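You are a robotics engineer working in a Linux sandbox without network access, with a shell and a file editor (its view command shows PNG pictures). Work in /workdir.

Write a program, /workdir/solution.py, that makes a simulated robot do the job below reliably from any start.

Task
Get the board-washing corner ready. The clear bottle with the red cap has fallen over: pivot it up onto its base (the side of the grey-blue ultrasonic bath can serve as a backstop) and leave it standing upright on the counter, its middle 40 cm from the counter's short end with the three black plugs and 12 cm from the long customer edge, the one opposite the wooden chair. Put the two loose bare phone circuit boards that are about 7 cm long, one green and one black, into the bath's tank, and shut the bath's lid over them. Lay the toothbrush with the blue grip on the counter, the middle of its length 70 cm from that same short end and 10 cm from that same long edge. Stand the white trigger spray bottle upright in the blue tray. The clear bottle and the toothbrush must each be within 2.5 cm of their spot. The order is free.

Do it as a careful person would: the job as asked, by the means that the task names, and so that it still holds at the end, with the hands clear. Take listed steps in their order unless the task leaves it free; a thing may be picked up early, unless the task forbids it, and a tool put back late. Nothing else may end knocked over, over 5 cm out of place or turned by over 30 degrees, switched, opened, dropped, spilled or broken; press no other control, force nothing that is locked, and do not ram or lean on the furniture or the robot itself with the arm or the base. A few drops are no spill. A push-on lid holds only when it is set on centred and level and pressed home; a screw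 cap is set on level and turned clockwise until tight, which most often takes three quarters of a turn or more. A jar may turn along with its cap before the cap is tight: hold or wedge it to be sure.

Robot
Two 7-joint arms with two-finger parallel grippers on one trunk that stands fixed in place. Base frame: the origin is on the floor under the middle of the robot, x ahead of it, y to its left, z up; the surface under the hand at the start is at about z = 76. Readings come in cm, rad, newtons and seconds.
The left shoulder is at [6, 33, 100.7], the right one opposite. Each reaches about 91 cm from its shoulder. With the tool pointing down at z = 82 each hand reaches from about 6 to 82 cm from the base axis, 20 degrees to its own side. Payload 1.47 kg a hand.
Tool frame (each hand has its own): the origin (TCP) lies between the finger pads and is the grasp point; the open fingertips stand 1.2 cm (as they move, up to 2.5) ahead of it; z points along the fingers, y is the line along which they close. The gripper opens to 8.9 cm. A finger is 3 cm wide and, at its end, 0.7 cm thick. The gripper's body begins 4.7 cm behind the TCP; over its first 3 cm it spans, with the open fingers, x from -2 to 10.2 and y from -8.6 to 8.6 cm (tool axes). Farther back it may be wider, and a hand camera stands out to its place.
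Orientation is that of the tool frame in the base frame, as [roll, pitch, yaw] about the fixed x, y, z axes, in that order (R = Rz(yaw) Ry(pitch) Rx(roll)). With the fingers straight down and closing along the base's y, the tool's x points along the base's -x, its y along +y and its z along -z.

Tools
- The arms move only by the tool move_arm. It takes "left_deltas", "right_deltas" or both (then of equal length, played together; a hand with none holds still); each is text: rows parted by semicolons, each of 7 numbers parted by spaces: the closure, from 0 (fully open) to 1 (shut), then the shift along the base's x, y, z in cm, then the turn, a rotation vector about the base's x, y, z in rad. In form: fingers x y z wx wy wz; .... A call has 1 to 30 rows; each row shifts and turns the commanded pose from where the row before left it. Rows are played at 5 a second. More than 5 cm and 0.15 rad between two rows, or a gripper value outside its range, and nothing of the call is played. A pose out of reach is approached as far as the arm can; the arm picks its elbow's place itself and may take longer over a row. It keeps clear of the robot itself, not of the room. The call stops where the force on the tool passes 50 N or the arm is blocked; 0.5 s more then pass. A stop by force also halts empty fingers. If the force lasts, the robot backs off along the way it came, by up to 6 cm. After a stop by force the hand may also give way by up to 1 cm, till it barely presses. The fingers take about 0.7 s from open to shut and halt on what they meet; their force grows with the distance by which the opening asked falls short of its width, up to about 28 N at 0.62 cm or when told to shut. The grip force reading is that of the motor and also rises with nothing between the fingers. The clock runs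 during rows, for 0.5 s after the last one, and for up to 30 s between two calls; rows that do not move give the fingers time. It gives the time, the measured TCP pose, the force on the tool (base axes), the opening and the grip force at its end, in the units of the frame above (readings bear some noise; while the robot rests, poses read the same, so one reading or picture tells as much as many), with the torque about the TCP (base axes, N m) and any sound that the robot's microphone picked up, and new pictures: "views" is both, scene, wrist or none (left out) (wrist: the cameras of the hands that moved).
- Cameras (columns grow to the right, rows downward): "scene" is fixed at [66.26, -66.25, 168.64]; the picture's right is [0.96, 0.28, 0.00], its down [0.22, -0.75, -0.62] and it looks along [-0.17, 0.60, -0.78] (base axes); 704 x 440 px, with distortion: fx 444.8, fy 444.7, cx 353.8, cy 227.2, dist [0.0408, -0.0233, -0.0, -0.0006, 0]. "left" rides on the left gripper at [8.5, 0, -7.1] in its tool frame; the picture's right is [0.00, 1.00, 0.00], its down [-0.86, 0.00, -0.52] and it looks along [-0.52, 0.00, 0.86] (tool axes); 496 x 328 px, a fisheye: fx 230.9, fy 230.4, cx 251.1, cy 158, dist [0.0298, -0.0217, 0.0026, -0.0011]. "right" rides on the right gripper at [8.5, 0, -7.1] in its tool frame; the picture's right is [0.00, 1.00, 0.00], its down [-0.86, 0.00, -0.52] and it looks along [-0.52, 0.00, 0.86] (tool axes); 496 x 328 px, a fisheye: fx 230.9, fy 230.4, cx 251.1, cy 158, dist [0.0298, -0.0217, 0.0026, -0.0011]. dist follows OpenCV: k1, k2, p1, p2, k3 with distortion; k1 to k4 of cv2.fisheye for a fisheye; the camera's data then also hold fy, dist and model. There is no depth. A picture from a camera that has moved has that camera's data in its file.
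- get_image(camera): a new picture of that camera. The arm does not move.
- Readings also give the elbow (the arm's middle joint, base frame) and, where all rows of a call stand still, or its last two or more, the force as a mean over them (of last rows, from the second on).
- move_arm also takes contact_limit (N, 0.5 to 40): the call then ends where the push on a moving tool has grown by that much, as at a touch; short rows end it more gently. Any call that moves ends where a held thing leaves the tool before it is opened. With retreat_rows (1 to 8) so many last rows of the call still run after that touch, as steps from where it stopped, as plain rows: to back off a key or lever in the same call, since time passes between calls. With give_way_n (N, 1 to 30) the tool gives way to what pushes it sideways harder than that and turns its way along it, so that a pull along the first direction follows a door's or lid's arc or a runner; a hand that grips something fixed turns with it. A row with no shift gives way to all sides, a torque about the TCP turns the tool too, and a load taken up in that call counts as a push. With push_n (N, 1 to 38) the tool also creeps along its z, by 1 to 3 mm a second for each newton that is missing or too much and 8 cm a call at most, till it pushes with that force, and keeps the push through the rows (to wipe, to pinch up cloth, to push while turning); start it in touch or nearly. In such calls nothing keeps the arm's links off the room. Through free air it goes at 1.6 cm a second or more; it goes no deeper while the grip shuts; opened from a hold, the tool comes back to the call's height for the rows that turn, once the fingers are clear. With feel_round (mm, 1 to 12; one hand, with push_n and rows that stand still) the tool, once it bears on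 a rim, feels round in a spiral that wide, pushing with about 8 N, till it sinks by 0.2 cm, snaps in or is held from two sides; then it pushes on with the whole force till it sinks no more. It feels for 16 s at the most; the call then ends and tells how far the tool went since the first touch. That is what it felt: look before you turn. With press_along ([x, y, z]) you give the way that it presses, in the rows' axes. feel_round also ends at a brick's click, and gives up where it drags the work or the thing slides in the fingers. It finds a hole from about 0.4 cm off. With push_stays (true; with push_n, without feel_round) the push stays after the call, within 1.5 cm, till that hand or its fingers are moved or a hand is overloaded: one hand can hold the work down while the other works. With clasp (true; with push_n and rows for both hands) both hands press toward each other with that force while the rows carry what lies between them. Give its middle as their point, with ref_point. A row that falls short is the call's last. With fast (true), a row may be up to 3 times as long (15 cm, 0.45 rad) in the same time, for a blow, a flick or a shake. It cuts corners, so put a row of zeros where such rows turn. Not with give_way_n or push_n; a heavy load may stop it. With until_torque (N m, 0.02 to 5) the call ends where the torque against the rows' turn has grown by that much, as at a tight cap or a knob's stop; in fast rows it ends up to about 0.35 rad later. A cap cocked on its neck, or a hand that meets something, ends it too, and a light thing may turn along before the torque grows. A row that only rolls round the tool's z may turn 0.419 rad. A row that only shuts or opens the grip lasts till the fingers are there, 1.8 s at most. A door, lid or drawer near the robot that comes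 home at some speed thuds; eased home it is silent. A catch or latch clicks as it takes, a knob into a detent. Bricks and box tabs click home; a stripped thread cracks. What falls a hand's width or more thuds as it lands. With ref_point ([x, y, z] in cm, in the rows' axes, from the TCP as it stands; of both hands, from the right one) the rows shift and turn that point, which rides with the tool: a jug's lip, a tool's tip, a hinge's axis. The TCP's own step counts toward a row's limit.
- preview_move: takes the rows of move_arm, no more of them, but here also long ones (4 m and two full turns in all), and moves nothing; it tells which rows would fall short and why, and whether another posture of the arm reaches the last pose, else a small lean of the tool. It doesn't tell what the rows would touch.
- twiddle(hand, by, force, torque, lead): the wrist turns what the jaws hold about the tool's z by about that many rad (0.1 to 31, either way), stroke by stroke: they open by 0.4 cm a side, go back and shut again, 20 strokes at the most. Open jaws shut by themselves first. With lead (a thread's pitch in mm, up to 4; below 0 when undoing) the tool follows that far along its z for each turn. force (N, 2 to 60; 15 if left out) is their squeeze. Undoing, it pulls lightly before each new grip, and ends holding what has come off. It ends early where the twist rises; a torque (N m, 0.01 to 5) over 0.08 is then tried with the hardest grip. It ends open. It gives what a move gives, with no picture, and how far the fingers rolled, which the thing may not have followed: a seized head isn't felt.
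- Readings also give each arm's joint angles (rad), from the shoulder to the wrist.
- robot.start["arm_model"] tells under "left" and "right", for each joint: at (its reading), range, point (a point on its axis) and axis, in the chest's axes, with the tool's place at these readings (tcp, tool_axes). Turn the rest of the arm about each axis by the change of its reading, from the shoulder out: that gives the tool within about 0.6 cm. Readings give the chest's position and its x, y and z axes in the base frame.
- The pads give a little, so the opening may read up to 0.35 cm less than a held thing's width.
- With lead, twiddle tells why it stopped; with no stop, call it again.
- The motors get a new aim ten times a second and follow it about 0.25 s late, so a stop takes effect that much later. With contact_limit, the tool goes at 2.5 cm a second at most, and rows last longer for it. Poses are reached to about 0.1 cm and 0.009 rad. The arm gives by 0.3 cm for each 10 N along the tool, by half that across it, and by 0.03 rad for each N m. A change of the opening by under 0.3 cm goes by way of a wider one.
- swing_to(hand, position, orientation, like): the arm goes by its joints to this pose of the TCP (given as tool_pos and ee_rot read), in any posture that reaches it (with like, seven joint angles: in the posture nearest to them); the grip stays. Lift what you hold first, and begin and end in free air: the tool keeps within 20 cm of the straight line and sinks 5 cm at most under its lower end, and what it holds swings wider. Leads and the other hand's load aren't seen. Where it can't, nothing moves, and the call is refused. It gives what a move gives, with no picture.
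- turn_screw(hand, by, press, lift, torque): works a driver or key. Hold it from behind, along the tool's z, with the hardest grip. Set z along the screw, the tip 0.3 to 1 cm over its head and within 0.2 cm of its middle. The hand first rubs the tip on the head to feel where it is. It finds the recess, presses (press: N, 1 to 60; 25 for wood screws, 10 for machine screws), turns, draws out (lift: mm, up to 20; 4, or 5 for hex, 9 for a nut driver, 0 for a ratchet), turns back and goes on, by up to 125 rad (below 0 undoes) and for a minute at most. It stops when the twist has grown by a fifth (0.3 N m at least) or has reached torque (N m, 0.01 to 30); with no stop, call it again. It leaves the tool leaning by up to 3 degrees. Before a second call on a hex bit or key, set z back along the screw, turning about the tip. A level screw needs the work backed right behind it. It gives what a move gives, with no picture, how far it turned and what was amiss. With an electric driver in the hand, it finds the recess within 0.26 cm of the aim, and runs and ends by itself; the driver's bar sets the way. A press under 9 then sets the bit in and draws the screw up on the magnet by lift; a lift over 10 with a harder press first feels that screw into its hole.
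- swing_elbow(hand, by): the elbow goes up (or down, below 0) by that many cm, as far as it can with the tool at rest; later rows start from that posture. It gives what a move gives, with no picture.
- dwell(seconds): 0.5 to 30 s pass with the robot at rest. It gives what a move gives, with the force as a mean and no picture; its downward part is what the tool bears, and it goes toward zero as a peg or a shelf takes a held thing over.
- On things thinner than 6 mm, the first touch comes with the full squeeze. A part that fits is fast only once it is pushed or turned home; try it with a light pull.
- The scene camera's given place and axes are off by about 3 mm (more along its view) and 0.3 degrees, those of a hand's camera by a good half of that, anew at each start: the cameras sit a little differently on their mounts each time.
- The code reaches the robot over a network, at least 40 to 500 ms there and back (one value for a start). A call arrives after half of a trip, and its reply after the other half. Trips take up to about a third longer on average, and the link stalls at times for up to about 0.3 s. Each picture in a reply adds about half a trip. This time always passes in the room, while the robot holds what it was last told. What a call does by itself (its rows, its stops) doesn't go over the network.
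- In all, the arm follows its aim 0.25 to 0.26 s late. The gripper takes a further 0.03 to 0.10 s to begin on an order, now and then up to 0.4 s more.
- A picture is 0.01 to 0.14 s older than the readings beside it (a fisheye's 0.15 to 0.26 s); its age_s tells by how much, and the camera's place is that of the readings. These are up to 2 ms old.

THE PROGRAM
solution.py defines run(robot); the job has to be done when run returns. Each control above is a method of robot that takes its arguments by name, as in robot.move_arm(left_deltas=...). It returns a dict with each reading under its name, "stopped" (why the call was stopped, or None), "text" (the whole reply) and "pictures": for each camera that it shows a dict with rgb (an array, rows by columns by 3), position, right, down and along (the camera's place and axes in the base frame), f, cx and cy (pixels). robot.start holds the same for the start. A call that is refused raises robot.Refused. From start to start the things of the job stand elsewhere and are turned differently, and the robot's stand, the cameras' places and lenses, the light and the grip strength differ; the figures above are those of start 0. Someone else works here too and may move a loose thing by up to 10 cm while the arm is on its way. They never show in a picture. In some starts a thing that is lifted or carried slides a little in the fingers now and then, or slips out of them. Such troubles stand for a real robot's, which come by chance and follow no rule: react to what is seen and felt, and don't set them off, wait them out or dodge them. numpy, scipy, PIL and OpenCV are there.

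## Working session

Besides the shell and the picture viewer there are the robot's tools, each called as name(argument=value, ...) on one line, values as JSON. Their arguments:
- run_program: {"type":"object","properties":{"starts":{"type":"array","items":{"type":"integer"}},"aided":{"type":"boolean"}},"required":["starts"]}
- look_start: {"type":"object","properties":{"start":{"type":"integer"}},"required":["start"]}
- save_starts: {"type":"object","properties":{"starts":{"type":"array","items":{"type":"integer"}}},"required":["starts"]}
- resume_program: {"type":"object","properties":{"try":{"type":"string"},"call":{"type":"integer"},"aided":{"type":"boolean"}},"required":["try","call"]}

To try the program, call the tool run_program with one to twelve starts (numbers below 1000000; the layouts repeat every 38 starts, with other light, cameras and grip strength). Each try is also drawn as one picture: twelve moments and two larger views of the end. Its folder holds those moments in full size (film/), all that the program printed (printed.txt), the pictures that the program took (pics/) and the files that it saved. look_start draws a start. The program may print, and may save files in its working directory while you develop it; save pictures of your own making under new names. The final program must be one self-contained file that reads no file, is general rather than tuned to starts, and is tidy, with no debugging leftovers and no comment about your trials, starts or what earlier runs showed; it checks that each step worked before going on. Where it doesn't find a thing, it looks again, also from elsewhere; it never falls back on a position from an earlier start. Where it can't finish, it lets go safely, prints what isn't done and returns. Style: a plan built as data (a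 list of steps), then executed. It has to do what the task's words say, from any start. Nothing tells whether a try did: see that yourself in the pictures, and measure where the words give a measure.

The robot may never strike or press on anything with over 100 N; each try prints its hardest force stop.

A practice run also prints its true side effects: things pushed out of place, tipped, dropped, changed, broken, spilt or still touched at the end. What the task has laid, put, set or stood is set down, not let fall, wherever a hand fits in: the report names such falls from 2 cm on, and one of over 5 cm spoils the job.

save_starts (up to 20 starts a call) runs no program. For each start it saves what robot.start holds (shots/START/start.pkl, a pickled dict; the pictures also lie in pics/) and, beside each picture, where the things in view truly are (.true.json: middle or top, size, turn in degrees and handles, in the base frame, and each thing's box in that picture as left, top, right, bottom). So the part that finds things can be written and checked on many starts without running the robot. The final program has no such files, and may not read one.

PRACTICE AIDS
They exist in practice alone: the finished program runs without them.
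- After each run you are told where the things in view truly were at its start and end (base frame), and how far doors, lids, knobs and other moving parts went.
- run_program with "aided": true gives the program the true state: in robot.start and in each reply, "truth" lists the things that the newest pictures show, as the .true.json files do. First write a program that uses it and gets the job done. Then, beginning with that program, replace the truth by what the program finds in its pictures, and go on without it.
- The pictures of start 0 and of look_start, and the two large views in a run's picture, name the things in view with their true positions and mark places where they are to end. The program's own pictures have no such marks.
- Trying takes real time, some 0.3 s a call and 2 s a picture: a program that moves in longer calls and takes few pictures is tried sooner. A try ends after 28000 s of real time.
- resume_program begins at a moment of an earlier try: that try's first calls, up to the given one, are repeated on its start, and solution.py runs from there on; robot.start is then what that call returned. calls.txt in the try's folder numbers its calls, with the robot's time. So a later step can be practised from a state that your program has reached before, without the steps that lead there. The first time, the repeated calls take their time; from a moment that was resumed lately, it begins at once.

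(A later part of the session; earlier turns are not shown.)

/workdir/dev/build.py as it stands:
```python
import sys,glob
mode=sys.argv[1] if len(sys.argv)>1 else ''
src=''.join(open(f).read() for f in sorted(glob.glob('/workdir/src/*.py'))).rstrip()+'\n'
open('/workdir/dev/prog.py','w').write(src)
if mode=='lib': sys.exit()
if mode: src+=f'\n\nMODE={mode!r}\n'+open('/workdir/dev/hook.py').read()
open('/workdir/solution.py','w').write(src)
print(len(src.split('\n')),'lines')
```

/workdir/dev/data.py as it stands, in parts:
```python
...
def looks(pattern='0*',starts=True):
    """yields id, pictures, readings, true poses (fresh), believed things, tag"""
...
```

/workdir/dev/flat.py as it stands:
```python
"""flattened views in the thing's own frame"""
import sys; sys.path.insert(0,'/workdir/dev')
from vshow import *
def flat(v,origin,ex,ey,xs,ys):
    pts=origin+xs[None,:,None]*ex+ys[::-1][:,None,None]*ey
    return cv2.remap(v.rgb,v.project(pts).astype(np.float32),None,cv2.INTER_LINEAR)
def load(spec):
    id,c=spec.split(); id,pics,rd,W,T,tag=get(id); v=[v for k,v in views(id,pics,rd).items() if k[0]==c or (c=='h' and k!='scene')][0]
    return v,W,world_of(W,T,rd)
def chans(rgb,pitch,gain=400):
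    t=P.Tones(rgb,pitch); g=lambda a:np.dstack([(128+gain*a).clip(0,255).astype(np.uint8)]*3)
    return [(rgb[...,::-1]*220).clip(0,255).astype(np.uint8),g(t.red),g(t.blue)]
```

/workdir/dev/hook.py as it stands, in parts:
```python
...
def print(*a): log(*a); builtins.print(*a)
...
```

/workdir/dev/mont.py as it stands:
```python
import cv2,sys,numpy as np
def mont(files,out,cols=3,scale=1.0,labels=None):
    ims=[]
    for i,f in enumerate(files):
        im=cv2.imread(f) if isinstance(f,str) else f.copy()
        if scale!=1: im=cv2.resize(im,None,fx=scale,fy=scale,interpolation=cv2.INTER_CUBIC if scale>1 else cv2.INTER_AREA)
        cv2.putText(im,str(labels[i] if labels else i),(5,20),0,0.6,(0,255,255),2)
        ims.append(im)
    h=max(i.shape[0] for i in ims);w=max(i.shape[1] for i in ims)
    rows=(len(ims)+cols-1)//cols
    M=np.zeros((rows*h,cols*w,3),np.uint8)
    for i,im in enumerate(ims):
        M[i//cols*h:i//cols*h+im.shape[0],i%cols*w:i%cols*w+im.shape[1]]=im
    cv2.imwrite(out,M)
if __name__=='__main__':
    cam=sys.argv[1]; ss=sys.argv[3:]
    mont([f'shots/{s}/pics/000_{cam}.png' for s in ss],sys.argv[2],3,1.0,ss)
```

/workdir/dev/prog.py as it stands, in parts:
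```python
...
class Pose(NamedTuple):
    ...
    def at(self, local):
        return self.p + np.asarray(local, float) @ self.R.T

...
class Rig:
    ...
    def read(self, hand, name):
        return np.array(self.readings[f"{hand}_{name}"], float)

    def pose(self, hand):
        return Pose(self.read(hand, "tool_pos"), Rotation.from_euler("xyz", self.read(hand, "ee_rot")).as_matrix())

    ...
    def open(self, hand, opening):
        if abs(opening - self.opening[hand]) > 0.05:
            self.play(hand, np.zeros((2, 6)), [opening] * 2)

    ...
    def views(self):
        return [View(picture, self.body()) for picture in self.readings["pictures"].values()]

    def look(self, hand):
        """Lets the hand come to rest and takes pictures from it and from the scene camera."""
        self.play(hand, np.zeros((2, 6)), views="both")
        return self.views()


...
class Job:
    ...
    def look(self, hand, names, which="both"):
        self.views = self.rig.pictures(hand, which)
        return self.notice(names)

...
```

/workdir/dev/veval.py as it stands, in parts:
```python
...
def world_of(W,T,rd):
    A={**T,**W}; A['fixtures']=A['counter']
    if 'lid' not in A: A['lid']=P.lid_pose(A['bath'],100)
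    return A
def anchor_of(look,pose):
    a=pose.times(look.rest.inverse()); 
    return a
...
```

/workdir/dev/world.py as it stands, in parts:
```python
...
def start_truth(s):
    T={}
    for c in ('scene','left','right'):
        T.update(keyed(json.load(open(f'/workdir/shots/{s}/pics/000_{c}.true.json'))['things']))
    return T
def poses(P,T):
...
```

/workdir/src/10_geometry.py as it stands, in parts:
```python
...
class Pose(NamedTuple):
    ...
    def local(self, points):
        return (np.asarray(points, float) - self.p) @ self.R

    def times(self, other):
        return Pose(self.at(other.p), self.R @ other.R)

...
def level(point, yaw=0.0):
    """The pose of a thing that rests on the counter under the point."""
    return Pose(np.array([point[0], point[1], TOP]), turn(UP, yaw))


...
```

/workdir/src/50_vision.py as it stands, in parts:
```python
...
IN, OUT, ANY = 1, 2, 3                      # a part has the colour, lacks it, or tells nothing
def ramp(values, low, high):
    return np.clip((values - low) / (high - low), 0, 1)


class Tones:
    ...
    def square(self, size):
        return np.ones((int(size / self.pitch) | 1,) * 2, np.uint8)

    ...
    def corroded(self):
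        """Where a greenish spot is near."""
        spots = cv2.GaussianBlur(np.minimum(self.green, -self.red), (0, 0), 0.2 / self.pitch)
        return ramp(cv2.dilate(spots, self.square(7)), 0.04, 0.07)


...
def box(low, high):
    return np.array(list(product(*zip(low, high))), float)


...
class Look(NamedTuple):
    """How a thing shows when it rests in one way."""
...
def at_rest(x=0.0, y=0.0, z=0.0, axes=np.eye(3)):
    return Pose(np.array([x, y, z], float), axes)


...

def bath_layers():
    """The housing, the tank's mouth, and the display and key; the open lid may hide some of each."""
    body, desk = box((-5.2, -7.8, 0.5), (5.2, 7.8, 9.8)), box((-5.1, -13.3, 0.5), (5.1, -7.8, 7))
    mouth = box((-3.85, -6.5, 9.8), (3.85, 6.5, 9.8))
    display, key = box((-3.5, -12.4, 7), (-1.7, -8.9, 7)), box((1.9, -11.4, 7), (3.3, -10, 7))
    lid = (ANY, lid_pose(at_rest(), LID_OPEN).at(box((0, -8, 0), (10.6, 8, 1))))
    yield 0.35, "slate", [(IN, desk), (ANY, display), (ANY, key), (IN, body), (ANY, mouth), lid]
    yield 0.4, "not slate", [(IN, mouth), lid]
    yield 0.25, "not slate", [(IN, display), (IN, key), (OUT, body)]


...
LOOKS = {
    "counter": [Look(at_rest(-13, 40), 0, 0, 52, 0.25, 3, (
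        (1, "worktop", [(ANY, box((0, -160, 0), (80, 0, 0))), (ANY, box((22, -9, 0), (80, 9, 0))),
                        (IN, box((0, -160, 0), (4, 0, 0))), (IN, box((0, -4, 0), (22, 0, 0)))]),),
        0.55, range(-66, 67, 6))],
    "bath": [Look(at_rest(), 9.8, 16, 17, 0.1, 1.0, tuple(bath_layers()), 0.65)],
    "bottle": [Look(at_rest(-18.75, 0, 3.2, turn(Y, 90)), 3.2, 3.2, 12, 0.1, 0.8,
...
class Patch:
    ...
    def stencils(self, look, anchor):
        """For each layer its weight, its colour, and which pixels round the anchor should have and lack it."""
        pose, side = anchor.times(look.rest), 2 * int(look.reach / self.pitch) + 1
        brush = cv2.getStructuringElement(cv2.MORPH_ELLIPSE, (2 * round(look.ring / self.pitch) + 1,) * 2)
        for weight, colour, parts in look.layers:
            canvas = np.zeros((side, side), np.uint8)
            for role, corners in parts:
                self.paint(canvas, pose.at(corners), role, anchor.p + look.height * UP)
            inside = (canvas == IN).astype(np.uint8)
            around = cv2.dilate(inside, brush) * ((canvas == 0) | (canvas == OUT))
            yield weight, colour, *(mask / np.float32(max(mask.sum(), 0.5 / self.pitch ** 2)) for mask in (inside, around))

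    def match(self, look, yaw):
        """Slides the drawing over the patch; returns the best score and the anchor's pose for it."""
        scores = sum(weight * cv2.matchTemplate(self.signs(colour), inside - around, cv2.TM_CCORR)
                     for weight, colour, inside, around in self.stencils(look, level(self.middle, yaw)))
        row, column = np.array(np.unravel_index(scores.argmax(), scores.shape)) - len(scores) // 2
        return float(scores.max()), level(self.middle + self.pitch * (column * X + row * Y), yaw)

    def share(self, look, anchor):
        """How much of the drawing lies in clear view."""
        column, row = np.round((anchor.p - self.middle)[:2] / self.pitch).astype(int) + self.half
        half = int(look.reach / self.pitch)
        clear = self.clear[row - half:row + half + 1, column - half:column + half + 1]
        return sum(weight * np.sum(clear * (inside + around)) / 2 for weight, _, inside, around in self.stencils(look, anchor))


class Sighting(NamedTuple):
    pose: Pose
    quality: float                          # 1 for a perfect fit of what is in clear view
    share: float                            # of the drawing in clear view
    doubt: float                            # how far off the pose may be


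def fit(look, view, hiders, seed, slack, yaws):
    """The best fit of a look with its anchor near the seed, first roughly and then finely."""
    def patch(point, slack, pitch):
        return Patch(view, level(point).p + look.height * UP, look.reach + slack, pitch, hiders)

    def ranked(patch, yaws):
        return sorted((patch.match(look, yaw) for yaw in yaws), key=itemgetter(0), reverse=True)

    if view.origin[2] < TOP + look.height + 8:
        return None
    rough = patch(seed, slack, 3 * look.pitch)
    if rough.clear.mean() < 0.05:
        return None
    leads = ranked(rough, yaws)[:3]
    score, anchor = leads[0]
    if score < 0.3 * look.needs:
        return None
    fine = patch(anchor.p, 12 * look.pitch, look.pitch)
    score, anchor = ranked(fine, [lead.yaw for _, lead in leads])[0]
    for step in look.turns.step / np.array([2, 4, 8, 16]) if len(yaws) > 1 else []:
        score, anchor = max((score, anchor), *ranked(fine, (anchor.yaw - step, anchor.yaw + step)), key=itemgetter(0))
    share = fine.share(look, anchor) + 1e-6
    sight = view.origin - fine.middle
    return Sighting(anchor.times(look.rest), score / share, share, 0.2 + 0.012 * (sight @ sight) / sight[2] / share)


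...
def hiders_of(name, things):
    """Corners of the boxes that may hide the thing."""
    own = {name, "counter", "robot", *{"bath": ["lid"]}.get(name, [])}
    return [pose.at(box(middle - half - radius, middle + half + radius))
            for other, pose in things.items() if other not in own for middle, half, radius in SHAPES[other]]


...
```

```bash
cd /workdir && export OMP_NUM_THREADS=1 && python3 - <<'E'
s=open('src/50_vision.py').read()
s=s.replace('''cv2.GaussianBlur(np.minimum(self.green, -self.red), (0, 0), 0.2 / self.pitch)
        return ramp(cv2.dilate(spots, self.square(7)), 0.04, 0.07)''','''cv2.GaussianBlur(np.minimum(-self.red, 0.08 - 2 * self.blue), (0, 0), 0.2 / self.pitch)
        return ramp(cv2.dilate(spots, self.square(7)), 0.04, 0.07)''')
open('src/50_vision.py','w').write(s)
E
python3 dev/build.py lib
cat > /tmp/c.py <<'E'
import sys; sys.path.insert(0,'/workdir/dev')
from veval import *
def job(item):
    id,pics,rd,W,T,tag=item; look=P.LOOKS['counter'][0]; out=f'{id:10s}'
    if 'counter' not in W: return ''
    for k,v in views(id,pics,rd).items():
        if tag=='start': s=P.fit(look,v,[],np.array([50,10,76.]),35,look.turns)
        elif k=='scene': continue
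        else:
            a=anchor_of(look,W['counter']); s=P.fit(look,v,P.hiders_of('counter',world_of(W,T,rd)),a.p+[1,-1,0],3,[a.yaw+2,a.yaw-4])
        if s: out+=f' {k[0]} q{s.quality:.2f} sh{s.share:.2f} '+' '.join('%5.1f'%x for sp in (P.BOTTLE_SPOT,P.BRUSH_SPOT) for x in W['counter'].local(s.pose.at(sp))[:2]-sp[:2])+' |'
        else: out+=f' {k[0]} None'+' '*33+'|'
    return out
from multiprocessing import Pool
items=[x for x in looks('01[1-9]*') if x[0][0]=='s' or x[0][-2:] in ('01','03') ]
for l in Pool(2).imap(job,items): print(l)
E
time python3 /tmp/c.py
```

```text
s0         s q0.83 sh1.00   0.0   1.8   0.0   1.8 | r q0.90 sh1.00   0.0  -0.5   0.0  -0.5 | l q0.87 sh1.00  -0.2  -0.5  -0.2  -0.5 |
s1         s q0.90 sh1.00  -0.5   0.5  -0.3   0.5 | r q0.80 sh1.00  -0.5 -33.5  -0.7 -33.5 | l q0.84 sh1.00  -0.2   0.0  -0.2   0.0 |
s2         s q0.94 sh0.96  -0.2  -0.5  -0.4  -0.5 | r q0.93 sh1.00  -0.2  -0.8  -0.2  -0.8 | l q0.90 sh1.00  -0.2  -0.5  -0.2  -0.5 |
s3         s q0.78 sh1.00  -0.5  -0.0  -0.3  -0.0 | r q0.95 sh0.78   0.0   0.0   0.0   0.0 | l q0.94 sh0.96  -0.2  -0.2  -0.2  -0.2 |
s4         s q0.81 sh0.99   0.0  -0.5   0.0  -0.5 | r q0.75 sh1.00  -0.2 -32.8  -0.2 -32.8 | l q0.81 sh1.00  -0.8  -0.2  -0.8  -0.2 |
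s5         s q0.86 sh1.00   0.5   0.0   0.5   0.0 | r q0.93 sh1.00  -0.2  -0.2  -0.2  -0.2 | l q0.92 sh1.00  -0.2  -0.2  -0.2  -0.2 |
s6         s q0.96 sh0.91   0.0  -0.2   0.0  -0.2 | r q0.88 sh1.00  -0.2   0.0  -0.2   0.0 | l q0.72 sh1.00  -0.5   0.0  -0.5   0.0 |
s7         s q0.94 sh0.93   0.8  -0.2   0.8  -0.2 | r q0.88 sh1.00  -0.2  -0.2  -0.2  -0.2 | l q0.75 sh0.98   0.0 -29.8   0.0 -29.8 |
s8         s q0.91 sh0.95   0.5  -0.8   0.5  -0.8 | r q0.85 sh1.00  -0.2   0.5  -0.1   0.5 | l q0.87 sh1.00  -0.2  -0.2  -0.2  -0.2 |
s9         s q0.76 sh1.00  -1.0   0.7  -0.8   0.7 | r q0.86 sh1.00  -0.2  -0.5  -0.1  -0.5 | l q0.84 sh1.00  -0.2  -0.5  -0.2  -0.5 |
s10        s q0.93 sh0.98   0.0   0.0   0.0   0.0 | r q0.82 sh1.00  -0.5   0.3  -0.7   0.3 | l q0.83 sh1.00  -0.5  -0.8  -0.5  -0.8 |
s11        s q0.83 sh1.00   0.5 -36.2   0.5 -36.2 | r q0.87 sh1.00   0.0  -0.8   0.0  -0.8 | l q0.87 sh1.00   0.0  -0.8   0.2  -0.8 |
s12        s q0.83 sh1.00   0.3 -36.0   0.4 -36.0 | r q0.81 sh1.00  -0.2  -0.5  -0.1  -0.5 | l q0.85 sh1.00  -0.2  -0.5  -0.2  -0.5 |
s13        s q0.85 sh0.92  -0.5   0.3  -0.7   0.3 | r q0.90 sh1.00  -0.2  -0.3  -0.1  -0.3 | l q0.73 sh1.00  -0.2 -23.2  -0.2 -23.2 |
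s14        s q0.88 sh1.00  -0.5   0.7  -0.3   0.7 | r q0.88 sh1.00  -0.2   0.2  -0.2   0.2 | l q0.88 sh1.00  -0.2  -0.2  -0.2  -0.2 |
s15        s q0.84 sh1.00  -0.2   0.2  -0.1   0.2 | r q0.79 sh1.00   0.0  -0.5   0.2  -0.5 | l q0.88 sh1.00   0.0  -0.5   0.0  -0.5 |
s16        s q0.86 sh1.00   0.0   2.2   0.0   2.2 | r q0.88 sh1.00   0.0   0.0   0.0   0.0 | l q0.80 sh1.00   0.0  -0.2   0.0  -0.2 |
s17        s q0.86 sh1.00  -0.2   2.0  -0.2   2.0 | r q0.86 sh1.00  -0.2   0.2  -0.2   0.2 | l q0.79 sh0.96  -0.5 -22.3  -0.3 -22.3 |
s18        s q0.91 sh1.00   0.0  -1.3   0.2  -1.3 | r q0.87 sh1.00   0.0  -0.2   0.0  -0.2 | l q0.90 sh1.00   0.0  -0.8   0.0  -0.8 |
s19        s q0.81 sh1.00   0.2  -2.0   0.2  -2.0 | r q0.83 sh1.00   0.0  -0.2   0.0  -0.2 | l q0.79 sh1.00  -0.2 -34.0  -0.2 -34.0 |
s20        s q0.82 sh1.00  -0.7 -35.5  -0.9 -35.5 | r q0.91 sh1.00  -0.2  -0.0  -0.1  -0.0 | l q0.89 sh1.00  -0.2  -0.2  -0.2  -0.2 |
s21        s q0.80 sh1.00  -0.2   0.0  -0.2   0.0 | r q0.85 sh1.00   0.0  -0.5   0.0  -0.5 | l q0.86 sh1.00  -0.2   0.2  -0.2   0.2 |
s22        s q0.92 sh0.89  -0.2  -0.5  -0.2  -0.5 | r q0.91 sh1.00  -0.5  -0.8  -0.3  -0.8 | l q0.93 sh1.00  -0.2  -0.5  -0.2  -0.5 |
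s23        s q0.91 sh1.00  -0.2  -0.8  -0.2  -0.8 | r q0.92 sh0.87   0.0   0.0   0.0   0.0 | l q0.88 sh1.00   0.0  -0.2   0.0  -0.2 |
s24        s q0.90 sh0.91   0.5  -0.2   0.3  -0.2 | r q0.81 sh1.00  -0.5   0.2  -0.3   0.2 | l q0.69 sh1.00   0.0 -15.0   0.0 -15.0 |
s25        s q0.79 sh1.00   0.3 -40.5   0.1 -40.5 | r q0.89 sh1.00   0.0  -0.5   0.0  -0.5 | l q0.88 sh1.00   0.0  -0.5   0.0  -0.5 |
s26        s q0.82 sh1.00  -0.2  -0.5  -0.2  -0.5 | r q0.88 sh1.00   0.2  -0.2   0.2  -0.2 | l q0.90 sh0.98   0.0  -0.2   0.0  -0.2 |
s27        s q0.86 sh1.00  -1.2   0.2  -1.1   0.2 | r q0.92 sh1.00  -0.2  -0.2  -0.2  -0.2 | l q0.91 sh1.00  -0.2  -0.5  -0.2  -0.5 |
s28        s q0.84 sh1.00   0.2  -0.2   0.2  -0.2 | r q0.92 sh1.00  -0.2  -0.2  -0.2  -0.2 | l q0.69 sh0.95  -0.5 -33.5  -0.3 -33.5 |
s29        s q0.88 sh1.00   0.2   0.5   0.2   0.5 | r q0.75 sh1.00  -0.2 -32.8  -0.2 -32.8 | l q0.66 sh0.92  -0.5 -34.0  -0.7 -34.0 |
s30        s q0.94 sh0.90   0.5 -11.8   0.7 -11.8 | r q0.90 sh1.00   0.0   0.2   0.0   0.2 | l q0.89 sh1.00   0.0   0.0   0.0   0.0 |
s31        s q0.89 sh0.94   0.0  -1.0   0.2  -1.0 | r q0.84 sh1.00   0.0  -0.2   0.0  -0.2 | l q0.84 sh1.00  -0.2  -0.2  -0.2  -0.2 |
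s32        s q0.73 sh0.87  -0.7   5.4  -0.7   5.4 | r q0.51 sh0.80  -0.0  18.8   0.2  18.8 | l q0.52 sh0.89  -0.5  30.3  -1.1  30.4 |
s33        s q0.83 sh1.00   0.5  -0.5   0.5  -0.5 | r q0.86 sh1.00  -0.7  -1.3  -0.6  -1.3 | l q0.85 sh1.00  -0.5  -0.5  -0.5  -0.5 |
s34        s q0.85 sh1.00   0.3  -0.3   0.4  -0.3 | r q0.86 sh1.00   0.0   0.0   0.0   0.0 | l q0.79 sh1.00  -0.2  -0.2  -0.2  -0.2 |
s35        s q0.78 sh1.00   0.0   0.2   0.0   0.2 | r q0.71 sh0.99  -0.5 -33.2  -0.7 -33.2 | l q0.73 sh0.99  -0.8  -0.5  -0.8  -0.5 |
s36        s q0.94 sh1.00   0.2   0.0   0.2   0.0 | r q0.91 sh1.00  -0.2   0.8  -0.2   0.8 | l q0.87 sh1.00  -0.5  -0.5  -0.5  -0.5 |
s37        s q0.86 sh1.00  -0.5   0.5  -0.3   0.5 | r q0.88 sh1.00   0.0   0.0   0.0   0.0 | l q0.82 sh1.00   0.2   0.2   0.2   0.2 |
011_41/01  l q0.95 sh1.00   0.3   0.2   0.3   0.2 |
011_41/03  r q0.94 sh0.84   0.3  -0.0   0.3  -0.0 |
011_43/01  l q0.94 sh1.00   0.3  -0.0   0.3  -0.0 |
011_43/03  r q0.94 sh0.84   0.5   0.2   0.6   0.2 |
011_44/01  l q0.94 sh1.00   0.0  -0.0   0.1  -0.0 |
011_44/03  r q0.95 sh0.84   0.3  -0.5   0.3  -0.5 |
011_46/01  l q0.92 sh1.00   0.3  -0.0   0.3  -0.0 |
011_46/03  r q0.90 sh0.84   0.3   0.2   0.3   0.2 |
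011_50/01  l q0.92 sh1.00   0.3  -0.3   0.3  -0.3 |
011_50/03  r q0.87 sh0.84   0.3   0.5   0.3   0.5 |
011_52/01  l q0.94 sh1.00   0.3  -0.0   0.3  -0.0 |
011_52/03  r q0.91 sh0.84   0.0  -0.3   0.1  -0.3 |
011_58/01  l q0.94 sh1.00   0.3  -0.0   0.3  -0.0 |
011_58/03  r q0.92 sh0.84   0.3   0.2   0.3   0.2 |
011_63/01  l q0.95 sh1.00   0.3  -0.3   0.3  -0.3 |
011_63/03  r q0.92 sh0.84   0.0   0.2   0.3   0.2 |
011_67/01  l q0.94 sh1.00   0.3   0.2   0.3   0.2 |
011_67/03  r q0.89 sh0.83   0.0   0.5   0.3   0.5 |
011_69/01  l q0.94 sh1.00   0.0  -0.0   0.1  -0.0 |
011_69/03  r q0.92 sh0.84   0.5  -0.0   0.6  -0.0 |
011_70/01  r q0.86 sh0.76   0.2   0.2   0.2   0.2 |
011_70/03  r q0.89 sh0.85   0.4  -0.0   0.4  -0.0 |
011_73/01  l q0.89 sh0.91   0.3  -0.3   0.3  -0.3 |
011_73/03  r q0.88 sh0.75   0.3   0.5   0.3   0.5 |
real	0m8.340s
user	0m15.171s
sys	0m0.662s
```

```bash
cd /workdir && export OMP_NUM_THREADS=1 && python3 - <<'E'
s=open('src/50_vision.py').read()
a=s.index('    "counter": [Look('); b=s.index('    "bath": [Look(')
s=s[:a]+'''    "counter": [Look(at_rest(-13, 35), 0, 0, 50, 0.2, 8, tuple(counter_layers()), 0.65, range(-66, 67, 6))],
'''+s[b:]
s=s.replace('''def bath_layers():''','''def counter_layers():
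    """The white top ends at the customer edge, and at the short end as far as the socket board."""
    everything, top = (ANY, box((-20, -99, 0), (99, 20, 0))), (ANY, box((0, -99, 0), (99, 0, 0)))
    yield 0.5, "worktop", [everything, (OUT, box((-5, -75, 0), (0, 0, 0))), (IN, box((0, -75, 0), (4, 0, 0)))]
    yield 0.5, "worktop", [everything, (OUT, box((0, 0, 0), (22, 8, 0))), (IN, box((0, -6, 0), (22, 0, 0)))]


def bath_layers():''').replace(''', top = (ANY, box((-20, -99, 0), (99, 20, 0))), (ANY, box((0, -99, 0), (99, 0, 0)))''',''' = (ANY, box((-20, -99, 0), (99, 20, 0)))''')
open('src/50_vision.py','w').write(s)
E
python3 dev/build.py lib; python3 /tmp/c.py | awk '{bad=0; for(i=2;i<=NF;i++) if ($i ~ /^-?[0-9.]+$/ && ($i>1.2||$i<-1.2)) bad=1; if(bad||/None/||/^011/) print}'; python3 - <<'E'
import sys; sys.path.insert(0,'/workdir/dev')
import world, prog as P
print(world.poses(P,world.start_truth(32))['counter'])
from mont import mont
import cv2
mont([cv2.imread(f'/workdir/shots/32/pics/000_{c}.png') for c in ('scene','left','right')],'/workdir/v/a.png',3,1,['s','l','r'])
E
```

```text
s0         s q0.90 sh1.00   0.0   1.6   0.0   1.6 | r q0.92 sh1.00   0.0  -0.8   0.0  -0.8 | l q0.83 sh1.00  -0.2  -0.6  -0.2  -0.6 |
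s4         s q0.82 sh0.95   0.0  -0.4   0.0  -0.4 | r q0.52 sh1.00   0.0 -35.4   0.0 -35.4 | l q0.68 sh1.00  -0.6  -0.4  -0.6  -0.4 |
s11        s q0.61 sh1.00   0.6 -37.8   0.6 -37.8 | r q0.88 sh1.00   0.0  -1.0   0.0  -1.0 | l q0.86 sh1.00   0.2  -0.8   0.4  -0.8 |
s12        s q0.89 sh0.75   0.0  -7.4   0.2  -7.4 | r q0.82 sh1.00   0.0  -0.4   0.0  -0.4 | l q0.85 sh1.00  -0.0  -0.6  -0.2  -0.6 |
s16        s q0.88 sh0.99   0.2   2.0   0.2   2.0 | r q0.90 sh1.00   0.2   0.0   0.2   0.0 | l q0.72 sh1.00  -0.0  -0.2  -0.2  -0.2 |
s17        s q0.83 sh1.00  -0.2   2.0  -0.2   2.0 | r q0.88 sh0.99  -0.0   0.0  -0.2   0.0 | l q0.62 sh1.00  -0.4   0.0  -0.4   0.0 |
s19        s q0.86 sh1.00   0.2  -2.0   0.2  -2.0 | r q0.86 sh1.00   0.0  -0.4   0.0  -0.4 | l q0.69 sh1.00   0.0  -0.4   0.0  -0.4 |
s20        s q0.63 sh1.00  -0.7 -37.0  -1.1 -37.0 | r q0.93 sh1.00  -0.2  -0.2  -0.2  -0.2 | l q0.84 sh1.00  -0.2  -0.4  -0.2  -0.4 |
s22        s q0.88 sh0.75  -0.4  -2.0  -0.4  -2.0 | r q0.93 sh1.00  -0.4  -0.8  -0.2  -0.8 | l q0.91 sh1.00  -0.2  -0.6  -0.2  -0.6 |
s23        s q0.89 sh0.99  -0.2  -0.8  -0.2  -0.8 | r q0.87 sh0.77   0.0  -1.4   0.0  -1.4 | l q0.83 sh1.00   0.0  -0.4   0.0  -0.4 |
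s24        s q0.90 sh0.75   0.6  -0.4   0.4  -0.4 | r q0.79 sh1.00  -0.4   0.2  -0.2   0.2 | l q0.49 sh1.00   0.0 -36.0   0.0 -36.0 |
s25        s q0.85 sh0.76   0.4 -15.0   0.2 -15.0 | r q0.89 sh1.00   0.0  -0.6   0.0  -0.6 | l q0.82 sh1.00   0.2  -0.4   0.2  -0.4 |
s29        s q0.86 sh0.99   0.4  -0.2   0.4  -0.2 | r q0.51 sh1.00  -0.2 -35.2  -0.2 -35.2 | l q0.43 sh1.00  -0.4 -36.4  -0.6 -36.4 |
s30        s q0.70 sh1.00   0.8 -42.0   0.8 -42.0 | r q0.88 sh1.00   0.0   0.0   0.0   0.0 | l q0.81 sh1.00   0.0   0.0   0.0   0.0 |
s32        s q0.74 sh0.92  -1.0   1.6  -0.8   1.6 | r q0.61 sh0.77  -4.9  -1.5  -8.8  -1.0 | l q0.53 sh0.98  -1.2   1.5  -1.4   1.5 |
s33        s q0.80 sh1.00   0.4  -0.6   0.6  -0.6 | r q0.88 sh1.00  -0.6  -1.4  -0.6  -1.4 | l q0.82 sh1.00  -0.4  -0.4  -0.4  -0.4 |
011_41/01  l q0.94 sh0.99   0.2   0.2   0.3   0.2 |
011_41/03  r q0.95 sh0.93   0.2  -0.2   0.3  -0.2 |
011_43/01  l q0.93 sh0.99   0.4  -0.2   0.5  -0.2 |
011_43/03  r q0.96 sh0.93   0.4   0.2   0.5   0.2 |
011_44/01  l q0.94 sh0.99   0.0  -0.0   0.1  -0.0 |
011_44/03  r q0.96 sh0.93   0.2  -0.6   0.0  -0.6 |
011_46/01  l q0.89 sh0.99   0.2  -0.2   0.3  -0.2 |
011_46/03  r q0.93 sh0.93   0.2  -0.0   0.3  -0.0 |
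011_50/01  l q0.91 sh1.00   0.4  -0.2   0.5  -0.2 |
011_50/03  r q0.90 sh0.93   0.2   0.4   0.3   0.4 |
011_52/01  l q0.94 sh1.00   0.4  -0.2   0.5  -0.2 |
011_52/03  r q0.92 sh0.93   0.2  -0.2   0.0  -0.2 |
011_58/01  l q0.93 sh1.00   0.4  -0.0   0.5  -0.0 |
011_58/03  r q0.94 sh0.93   0.4  -0.0   0.5  -0.0 |
011_63/01  l q0.93 sh1.00   0.2  -0.2   0.3  -0.2 |
011_63/03  r q0.95 sh0.93   0.2   0.2   0.3   0.2 |
011_67/01  l q0.94 sh0.99   0.2   0.2   0.3   0.2 |
011_67/03  r q0.90 sh0.93   0.0   0.4   0.3   0.4 |
011_69/01  l q0.92 sh1.00  -0.0   0.0  -0.2   0.0 |
011_69/03  r q0.94 sh0.93   0.4  -0.2   0.2  -0.2 |
011_70/01  r q0.87 sh0.83   0.5   0.1   1.0   0.1 |
011_70/03  r q0.91 sh0.93   0.4  -0.1   0.3  -0.1 |
011_73/01  l q0.89 sh0.94   0.2  -0.2   0.3  -0.2 |
011_73/03  r q0.91 sh0.87   0.2   0.2   0.3   0.2 |
Pose(p=array([68.52970773,  4.90737726, 76.        ]), R=array([[ 0.70710678,  0.70710678,  0.        ],
       [-0.70710678,  0.70710678,  0.        ],
       [ 0.        ,  0.        ,  1.        ]]))
```

View /workdir/v/a.png

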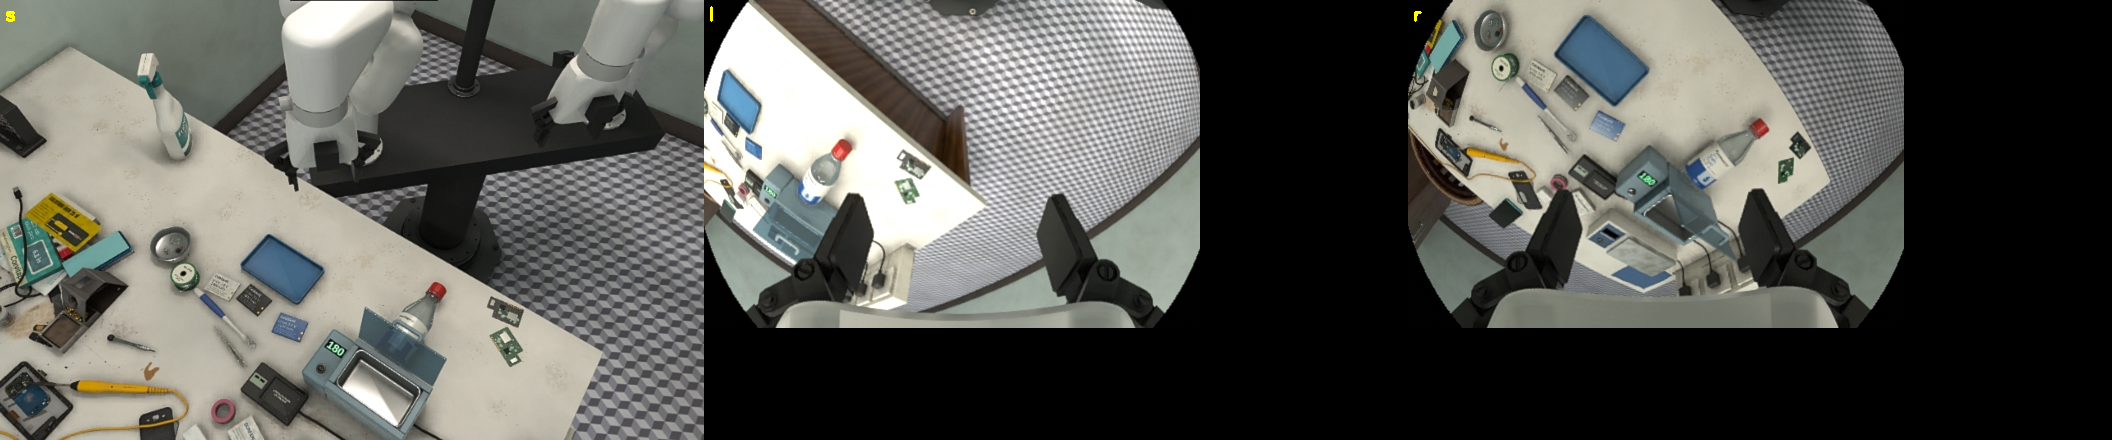

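```bash
cd /workdir && export OMP_NUM_THREADS=1 && python3 - <<'E'
s=open('src/50_vision.py').read()
s=s.replace('''            yield weight, colour, *(mask / np.float32(max(mask.sum(), 0.5 / self.pitch ** 2)) for mask in (inside, around))
''','''            if inside.any() and around.any():
                shown = min(1, inside.sum() * self.pitch ** 2 / 1.2)
                yield weight * shown, colour, *(mask / np.float32(mask.sum()) for mask in (inside, around))
''')
s=s.replace('''        scores = sum(weight * cv2.matchTemplate(self.signs(colour), inside - around, cv2.TM_CCORR)
                     for weight, colour, inside, around in self.stencils(look, level(self.middle, yaw)))
''','''        scores = np.zeros((2 * (self.half - int(look.reach / self.pitch)) + 1,) * 2)
        for weight, colour, inside, around in self.stencils(look, level(self.middle, yaw)):
            scores += weight * cv2.matchTemplate(self.signs(colour), inside - around, cv2.TM_CCORR)
''')
a=s.index('    def share(self'); b=s.index('class Sighting')
s=s[:a]+'''    def judge(self, look, anchor):
        """How well the parts in clear view stand out from their surroundings, and their share of the drawing."""
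        column, row = np.round((anchor.p - self.middle)[:2] / self.pitch).astype(int) + self.half
        half = int(look.reach / self.pitch)
        window = np.s_[row - half:row + half + 1, column - half:column + half + 1]
        total, share = 0.0, 1e-6
        for weight, colour, inside, around in self.stencils(look, anchor):
            seen, surroundings = (np.sum(self.clear[window] * mask) + 1e-6 for mask in (inside, around))
            part = weight * min(seen, 2 * surroundings)
            total += part * np.sum(self.signs(colour)[window] * (inside / seen - around / surroundings))
            share += part
        return total / share, share


'''+s[b:]
s=s.replace('''    share = fine.share(look, anchor) + 1e-6
''','''    quality, share = fine.judge(look, anchor)
''').replace('anchor.times(look.rest), score / share, share,','anchor.times(look.rest), quality, share,')
open('src/50_vision.py','w').write(s)
E
python3 dev/build.py lib; time python3 dev/veval.py black_board,sprayer,bottle 3
```

```text
== black board 121 time [0.66 0.04]
 doubt 0-0.6 n=4 q(2,10,50) [0.74 0.74 0.77] err(50,90,100) [0.3  0.42 0.46] yaw [1.22 1.69 1.69] bias [-0.1  -0.01]
 doubt 0.6-1.1 n=23 q(2,10,50) [0.52 0.58 0.74] err(50,90,100) [0.24 0.45 0.64] yaw [1.12 2.62 9.56] bias [0.12 0.  ]
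 doubt 1.1-2 n=35 q(2,10,50) [0.36 0.37 0.78] err(50,90,100) [0.48 2.17 2.23] yaw [0.75 3.56 5.44] bias [ 0.05 -0.1 ]
 doubt 2-3 n=12 q(2,10,50) [0.74 0.76 0.77] err(50,90,100) [0.38 1.06 1.07] yaw [0.75 2.62 2.62] bias [0.21 0.19]
 false: 0.71 0.67 1.8 2.1 170 011_50/03 r; 0.68 0.66 1.8 1.9 168 011_50/03 r; 0.66 1.0 1.0 43.8 170 011_46/07 l; 0.66 1.0 1.0 43.6 -119 011_46/07 l; 0.63 1.0 1.9 1.2 170 011_63/09 s; 0.63 1.0 1.0 39.7 170 011_41/07 l; 0.63 0.76 0.8 1.4 170 011_63/09 l; 0.62 1.0 1.0 39.5 -54 011_41/07 l;
 missed by search: 4 [('s12', 's', np.float64(1.5)), ('s15', 'l', np.float64(1.1)), ('011_63/09', 's', np.float64(2.0)), ('011_63/09', 'l', np.float64(0.8))]
 lowest: 0.48 0.97 1.0 011_50/00 l; 0.54 1.0 1.2 011_50/15 r; 0.56 0.86 1.1 s27 l; 0.57 0.71 0.8 011_63/09 l; 0.63 0.88 0.8 011_50/09 l; 0.63 1.0 1.0 s30 l;
== sprayer 256 time [0.4  0.05]
 doubt 0.6-1.1 n=8 q(2,10,50) [0.59 0.62 0.7 ] err(50,90,100) [0.33 0.47 0.51] yaw [1.41 2.06 2.06] bias [-0.06 -0.01]
 doubt 1.1-2 n=64 q(2,10,50) [0.53 0.56 0.7 ] err(50,90,100) [0.52 0.76 1.16] yaw [ 2.06  3.   16.12] bias [-0.01 -0.21]
 doubt 2-3 n=31 q(2,10,50) [0.41 0.58 0.6 ] err(50,90,100) [0.3 0.7 1.3] yaw [0.19 1.69 8.25] bias [-0.07  0.21]
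 false: 0.53 0.6 2.8 60.9 178 011_63/09 l; 0.53 0.6 2.5 47.7 -121 011_70/13 r; 0.52 0.63 2.3 1.3 -112 s0 r; 0.52 0.63 2.3 1.3 -112 s0 r; 0.5 0.65 2.6 30.8 -127 011_67/02 l; 0.46 0.6 1.9 66.7 -137 011_63/09 l; 0.46 0.6 1.2 29.4 -58 s3 r; 0.45 1.0 1.6 43.0 30 s9 l;
 missed by search: 2 [('011_70/04', 'r', np.float64(0.6)), ('011_73/03', 'r', np.float64(0.7))]
 lowest: 0.58 1.0 1.0 011_69/23 r; 0.64 1.0 0.7 011_63/27 r; 0.67 0.82 0.6 011_46/04 r; 0.69 1.0 0.7 011_43/24 r; 0.7 0.8 0.7 011_73/03 r; 0.7 1.0 1.2 011_58/03 r;
== bottle 220 time [0.28 0.02]
 doubt 0-0.6 n=18 q(2,10,50) [0.77 0.79 0.85] err(50,90,100) [0.25 0.41 0.58] yaw [0.   0.04 0.5 ] bias [0.22 0.03]
 doubt 0.6-1.1 n=47 q(2,10,50) [0.63 0.7  0.76] err(50,90,100) [0.28 0.48 0.65] yaw [0.75 2.   5.75] bias [0.13 0.  ]
 doubt 1.1-2 n=43 q(2,10,50) [0.5  0.57 0.83] err(50,90,100) [0.38 0.66 1.2 ] yaw [0.   1.68 2.62] bias [-0.14 -0.06]
 doubt 2-3 n=43 q(2,10,50) [0.51 0.55 0.84] err(50,90,100) [0.56 1.08 1.31] yaw [0.   4.   8.25] bias [-0.14  0.2 ]
 false: 0.67 0.91 2.5 9.0 0 011_67/11 s; 0.67 0.91 2.5 9.0 0 011_67/11 s; 0.67 0.91 2.5 9.0 0 011_67/11 s; 0.67 0.91 2.5 9.0 0 011_67/11 s; 0.6 1.0 0.8 0.4 104 s24 l; 0.6 1.0 0.8 0.4 104 s24 l; 0.38 1.0 2.5 0.7 105 s21 s; 0.38 1.0 2.2 9.0 0 s21 s;
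 missed by search: 0 []
 lowest: 0.59 1.0 0.8 s24 l; 0.63 1.0 0.7 011_69/05 l; 0.66 1.0 1.0 011_43/00 r; 0.67 1.0 0.8 011_67/02 l; 0.7 1.0 0.8 011_44/02 l; 0.7 1.0 0.8 s12 l;
real	2m15.859s
user	4m26.089s
sys	0m0.700s
```

```bash
cd /workdir && export OMP_NUM_THREADS=1 && cat > /tmp/a.py <<'E'
import sys,pickle; sys.path.insert(0,'/workdir/dev')
from flat import *
ims=[];L=[]
for spec in "011_46/07 l,011_41/07 l,011_50/12 r,011_69/02 l,011_46/01 l,011_63/12 l,s12 s,s27 l,s30 l,011_50/00 l".split(','):
    v,W,A=load(spec); n=len(ims); o=W['counter'].at((31,-64.5,.3)) if n<4 else W['black board'].p
    im=flat(v,o,P.X,P.Y,np.arange(-5,5,.05),np.arange(-5,5,.05)); im=cv2.GaussianBlur(im,(0,0),2)
    c=chans(im,.05,800); ims.append(np.hstack(c)); L.append(spec)
v,W,A=load('s24 l'); im=flat(v,W['bottle'].at((0,0,15)),P.X,P.Y,np.arange(-10,10,.1),np.arange(-10,10,.1)); ims.append(np.hstack(chans(im,.1,800))); L.append('s24')
mont(ims,'/workdir/v/a.png',2,1,L)
E
python3 /tmp/a.py && echo ok
```

```text
ok
```

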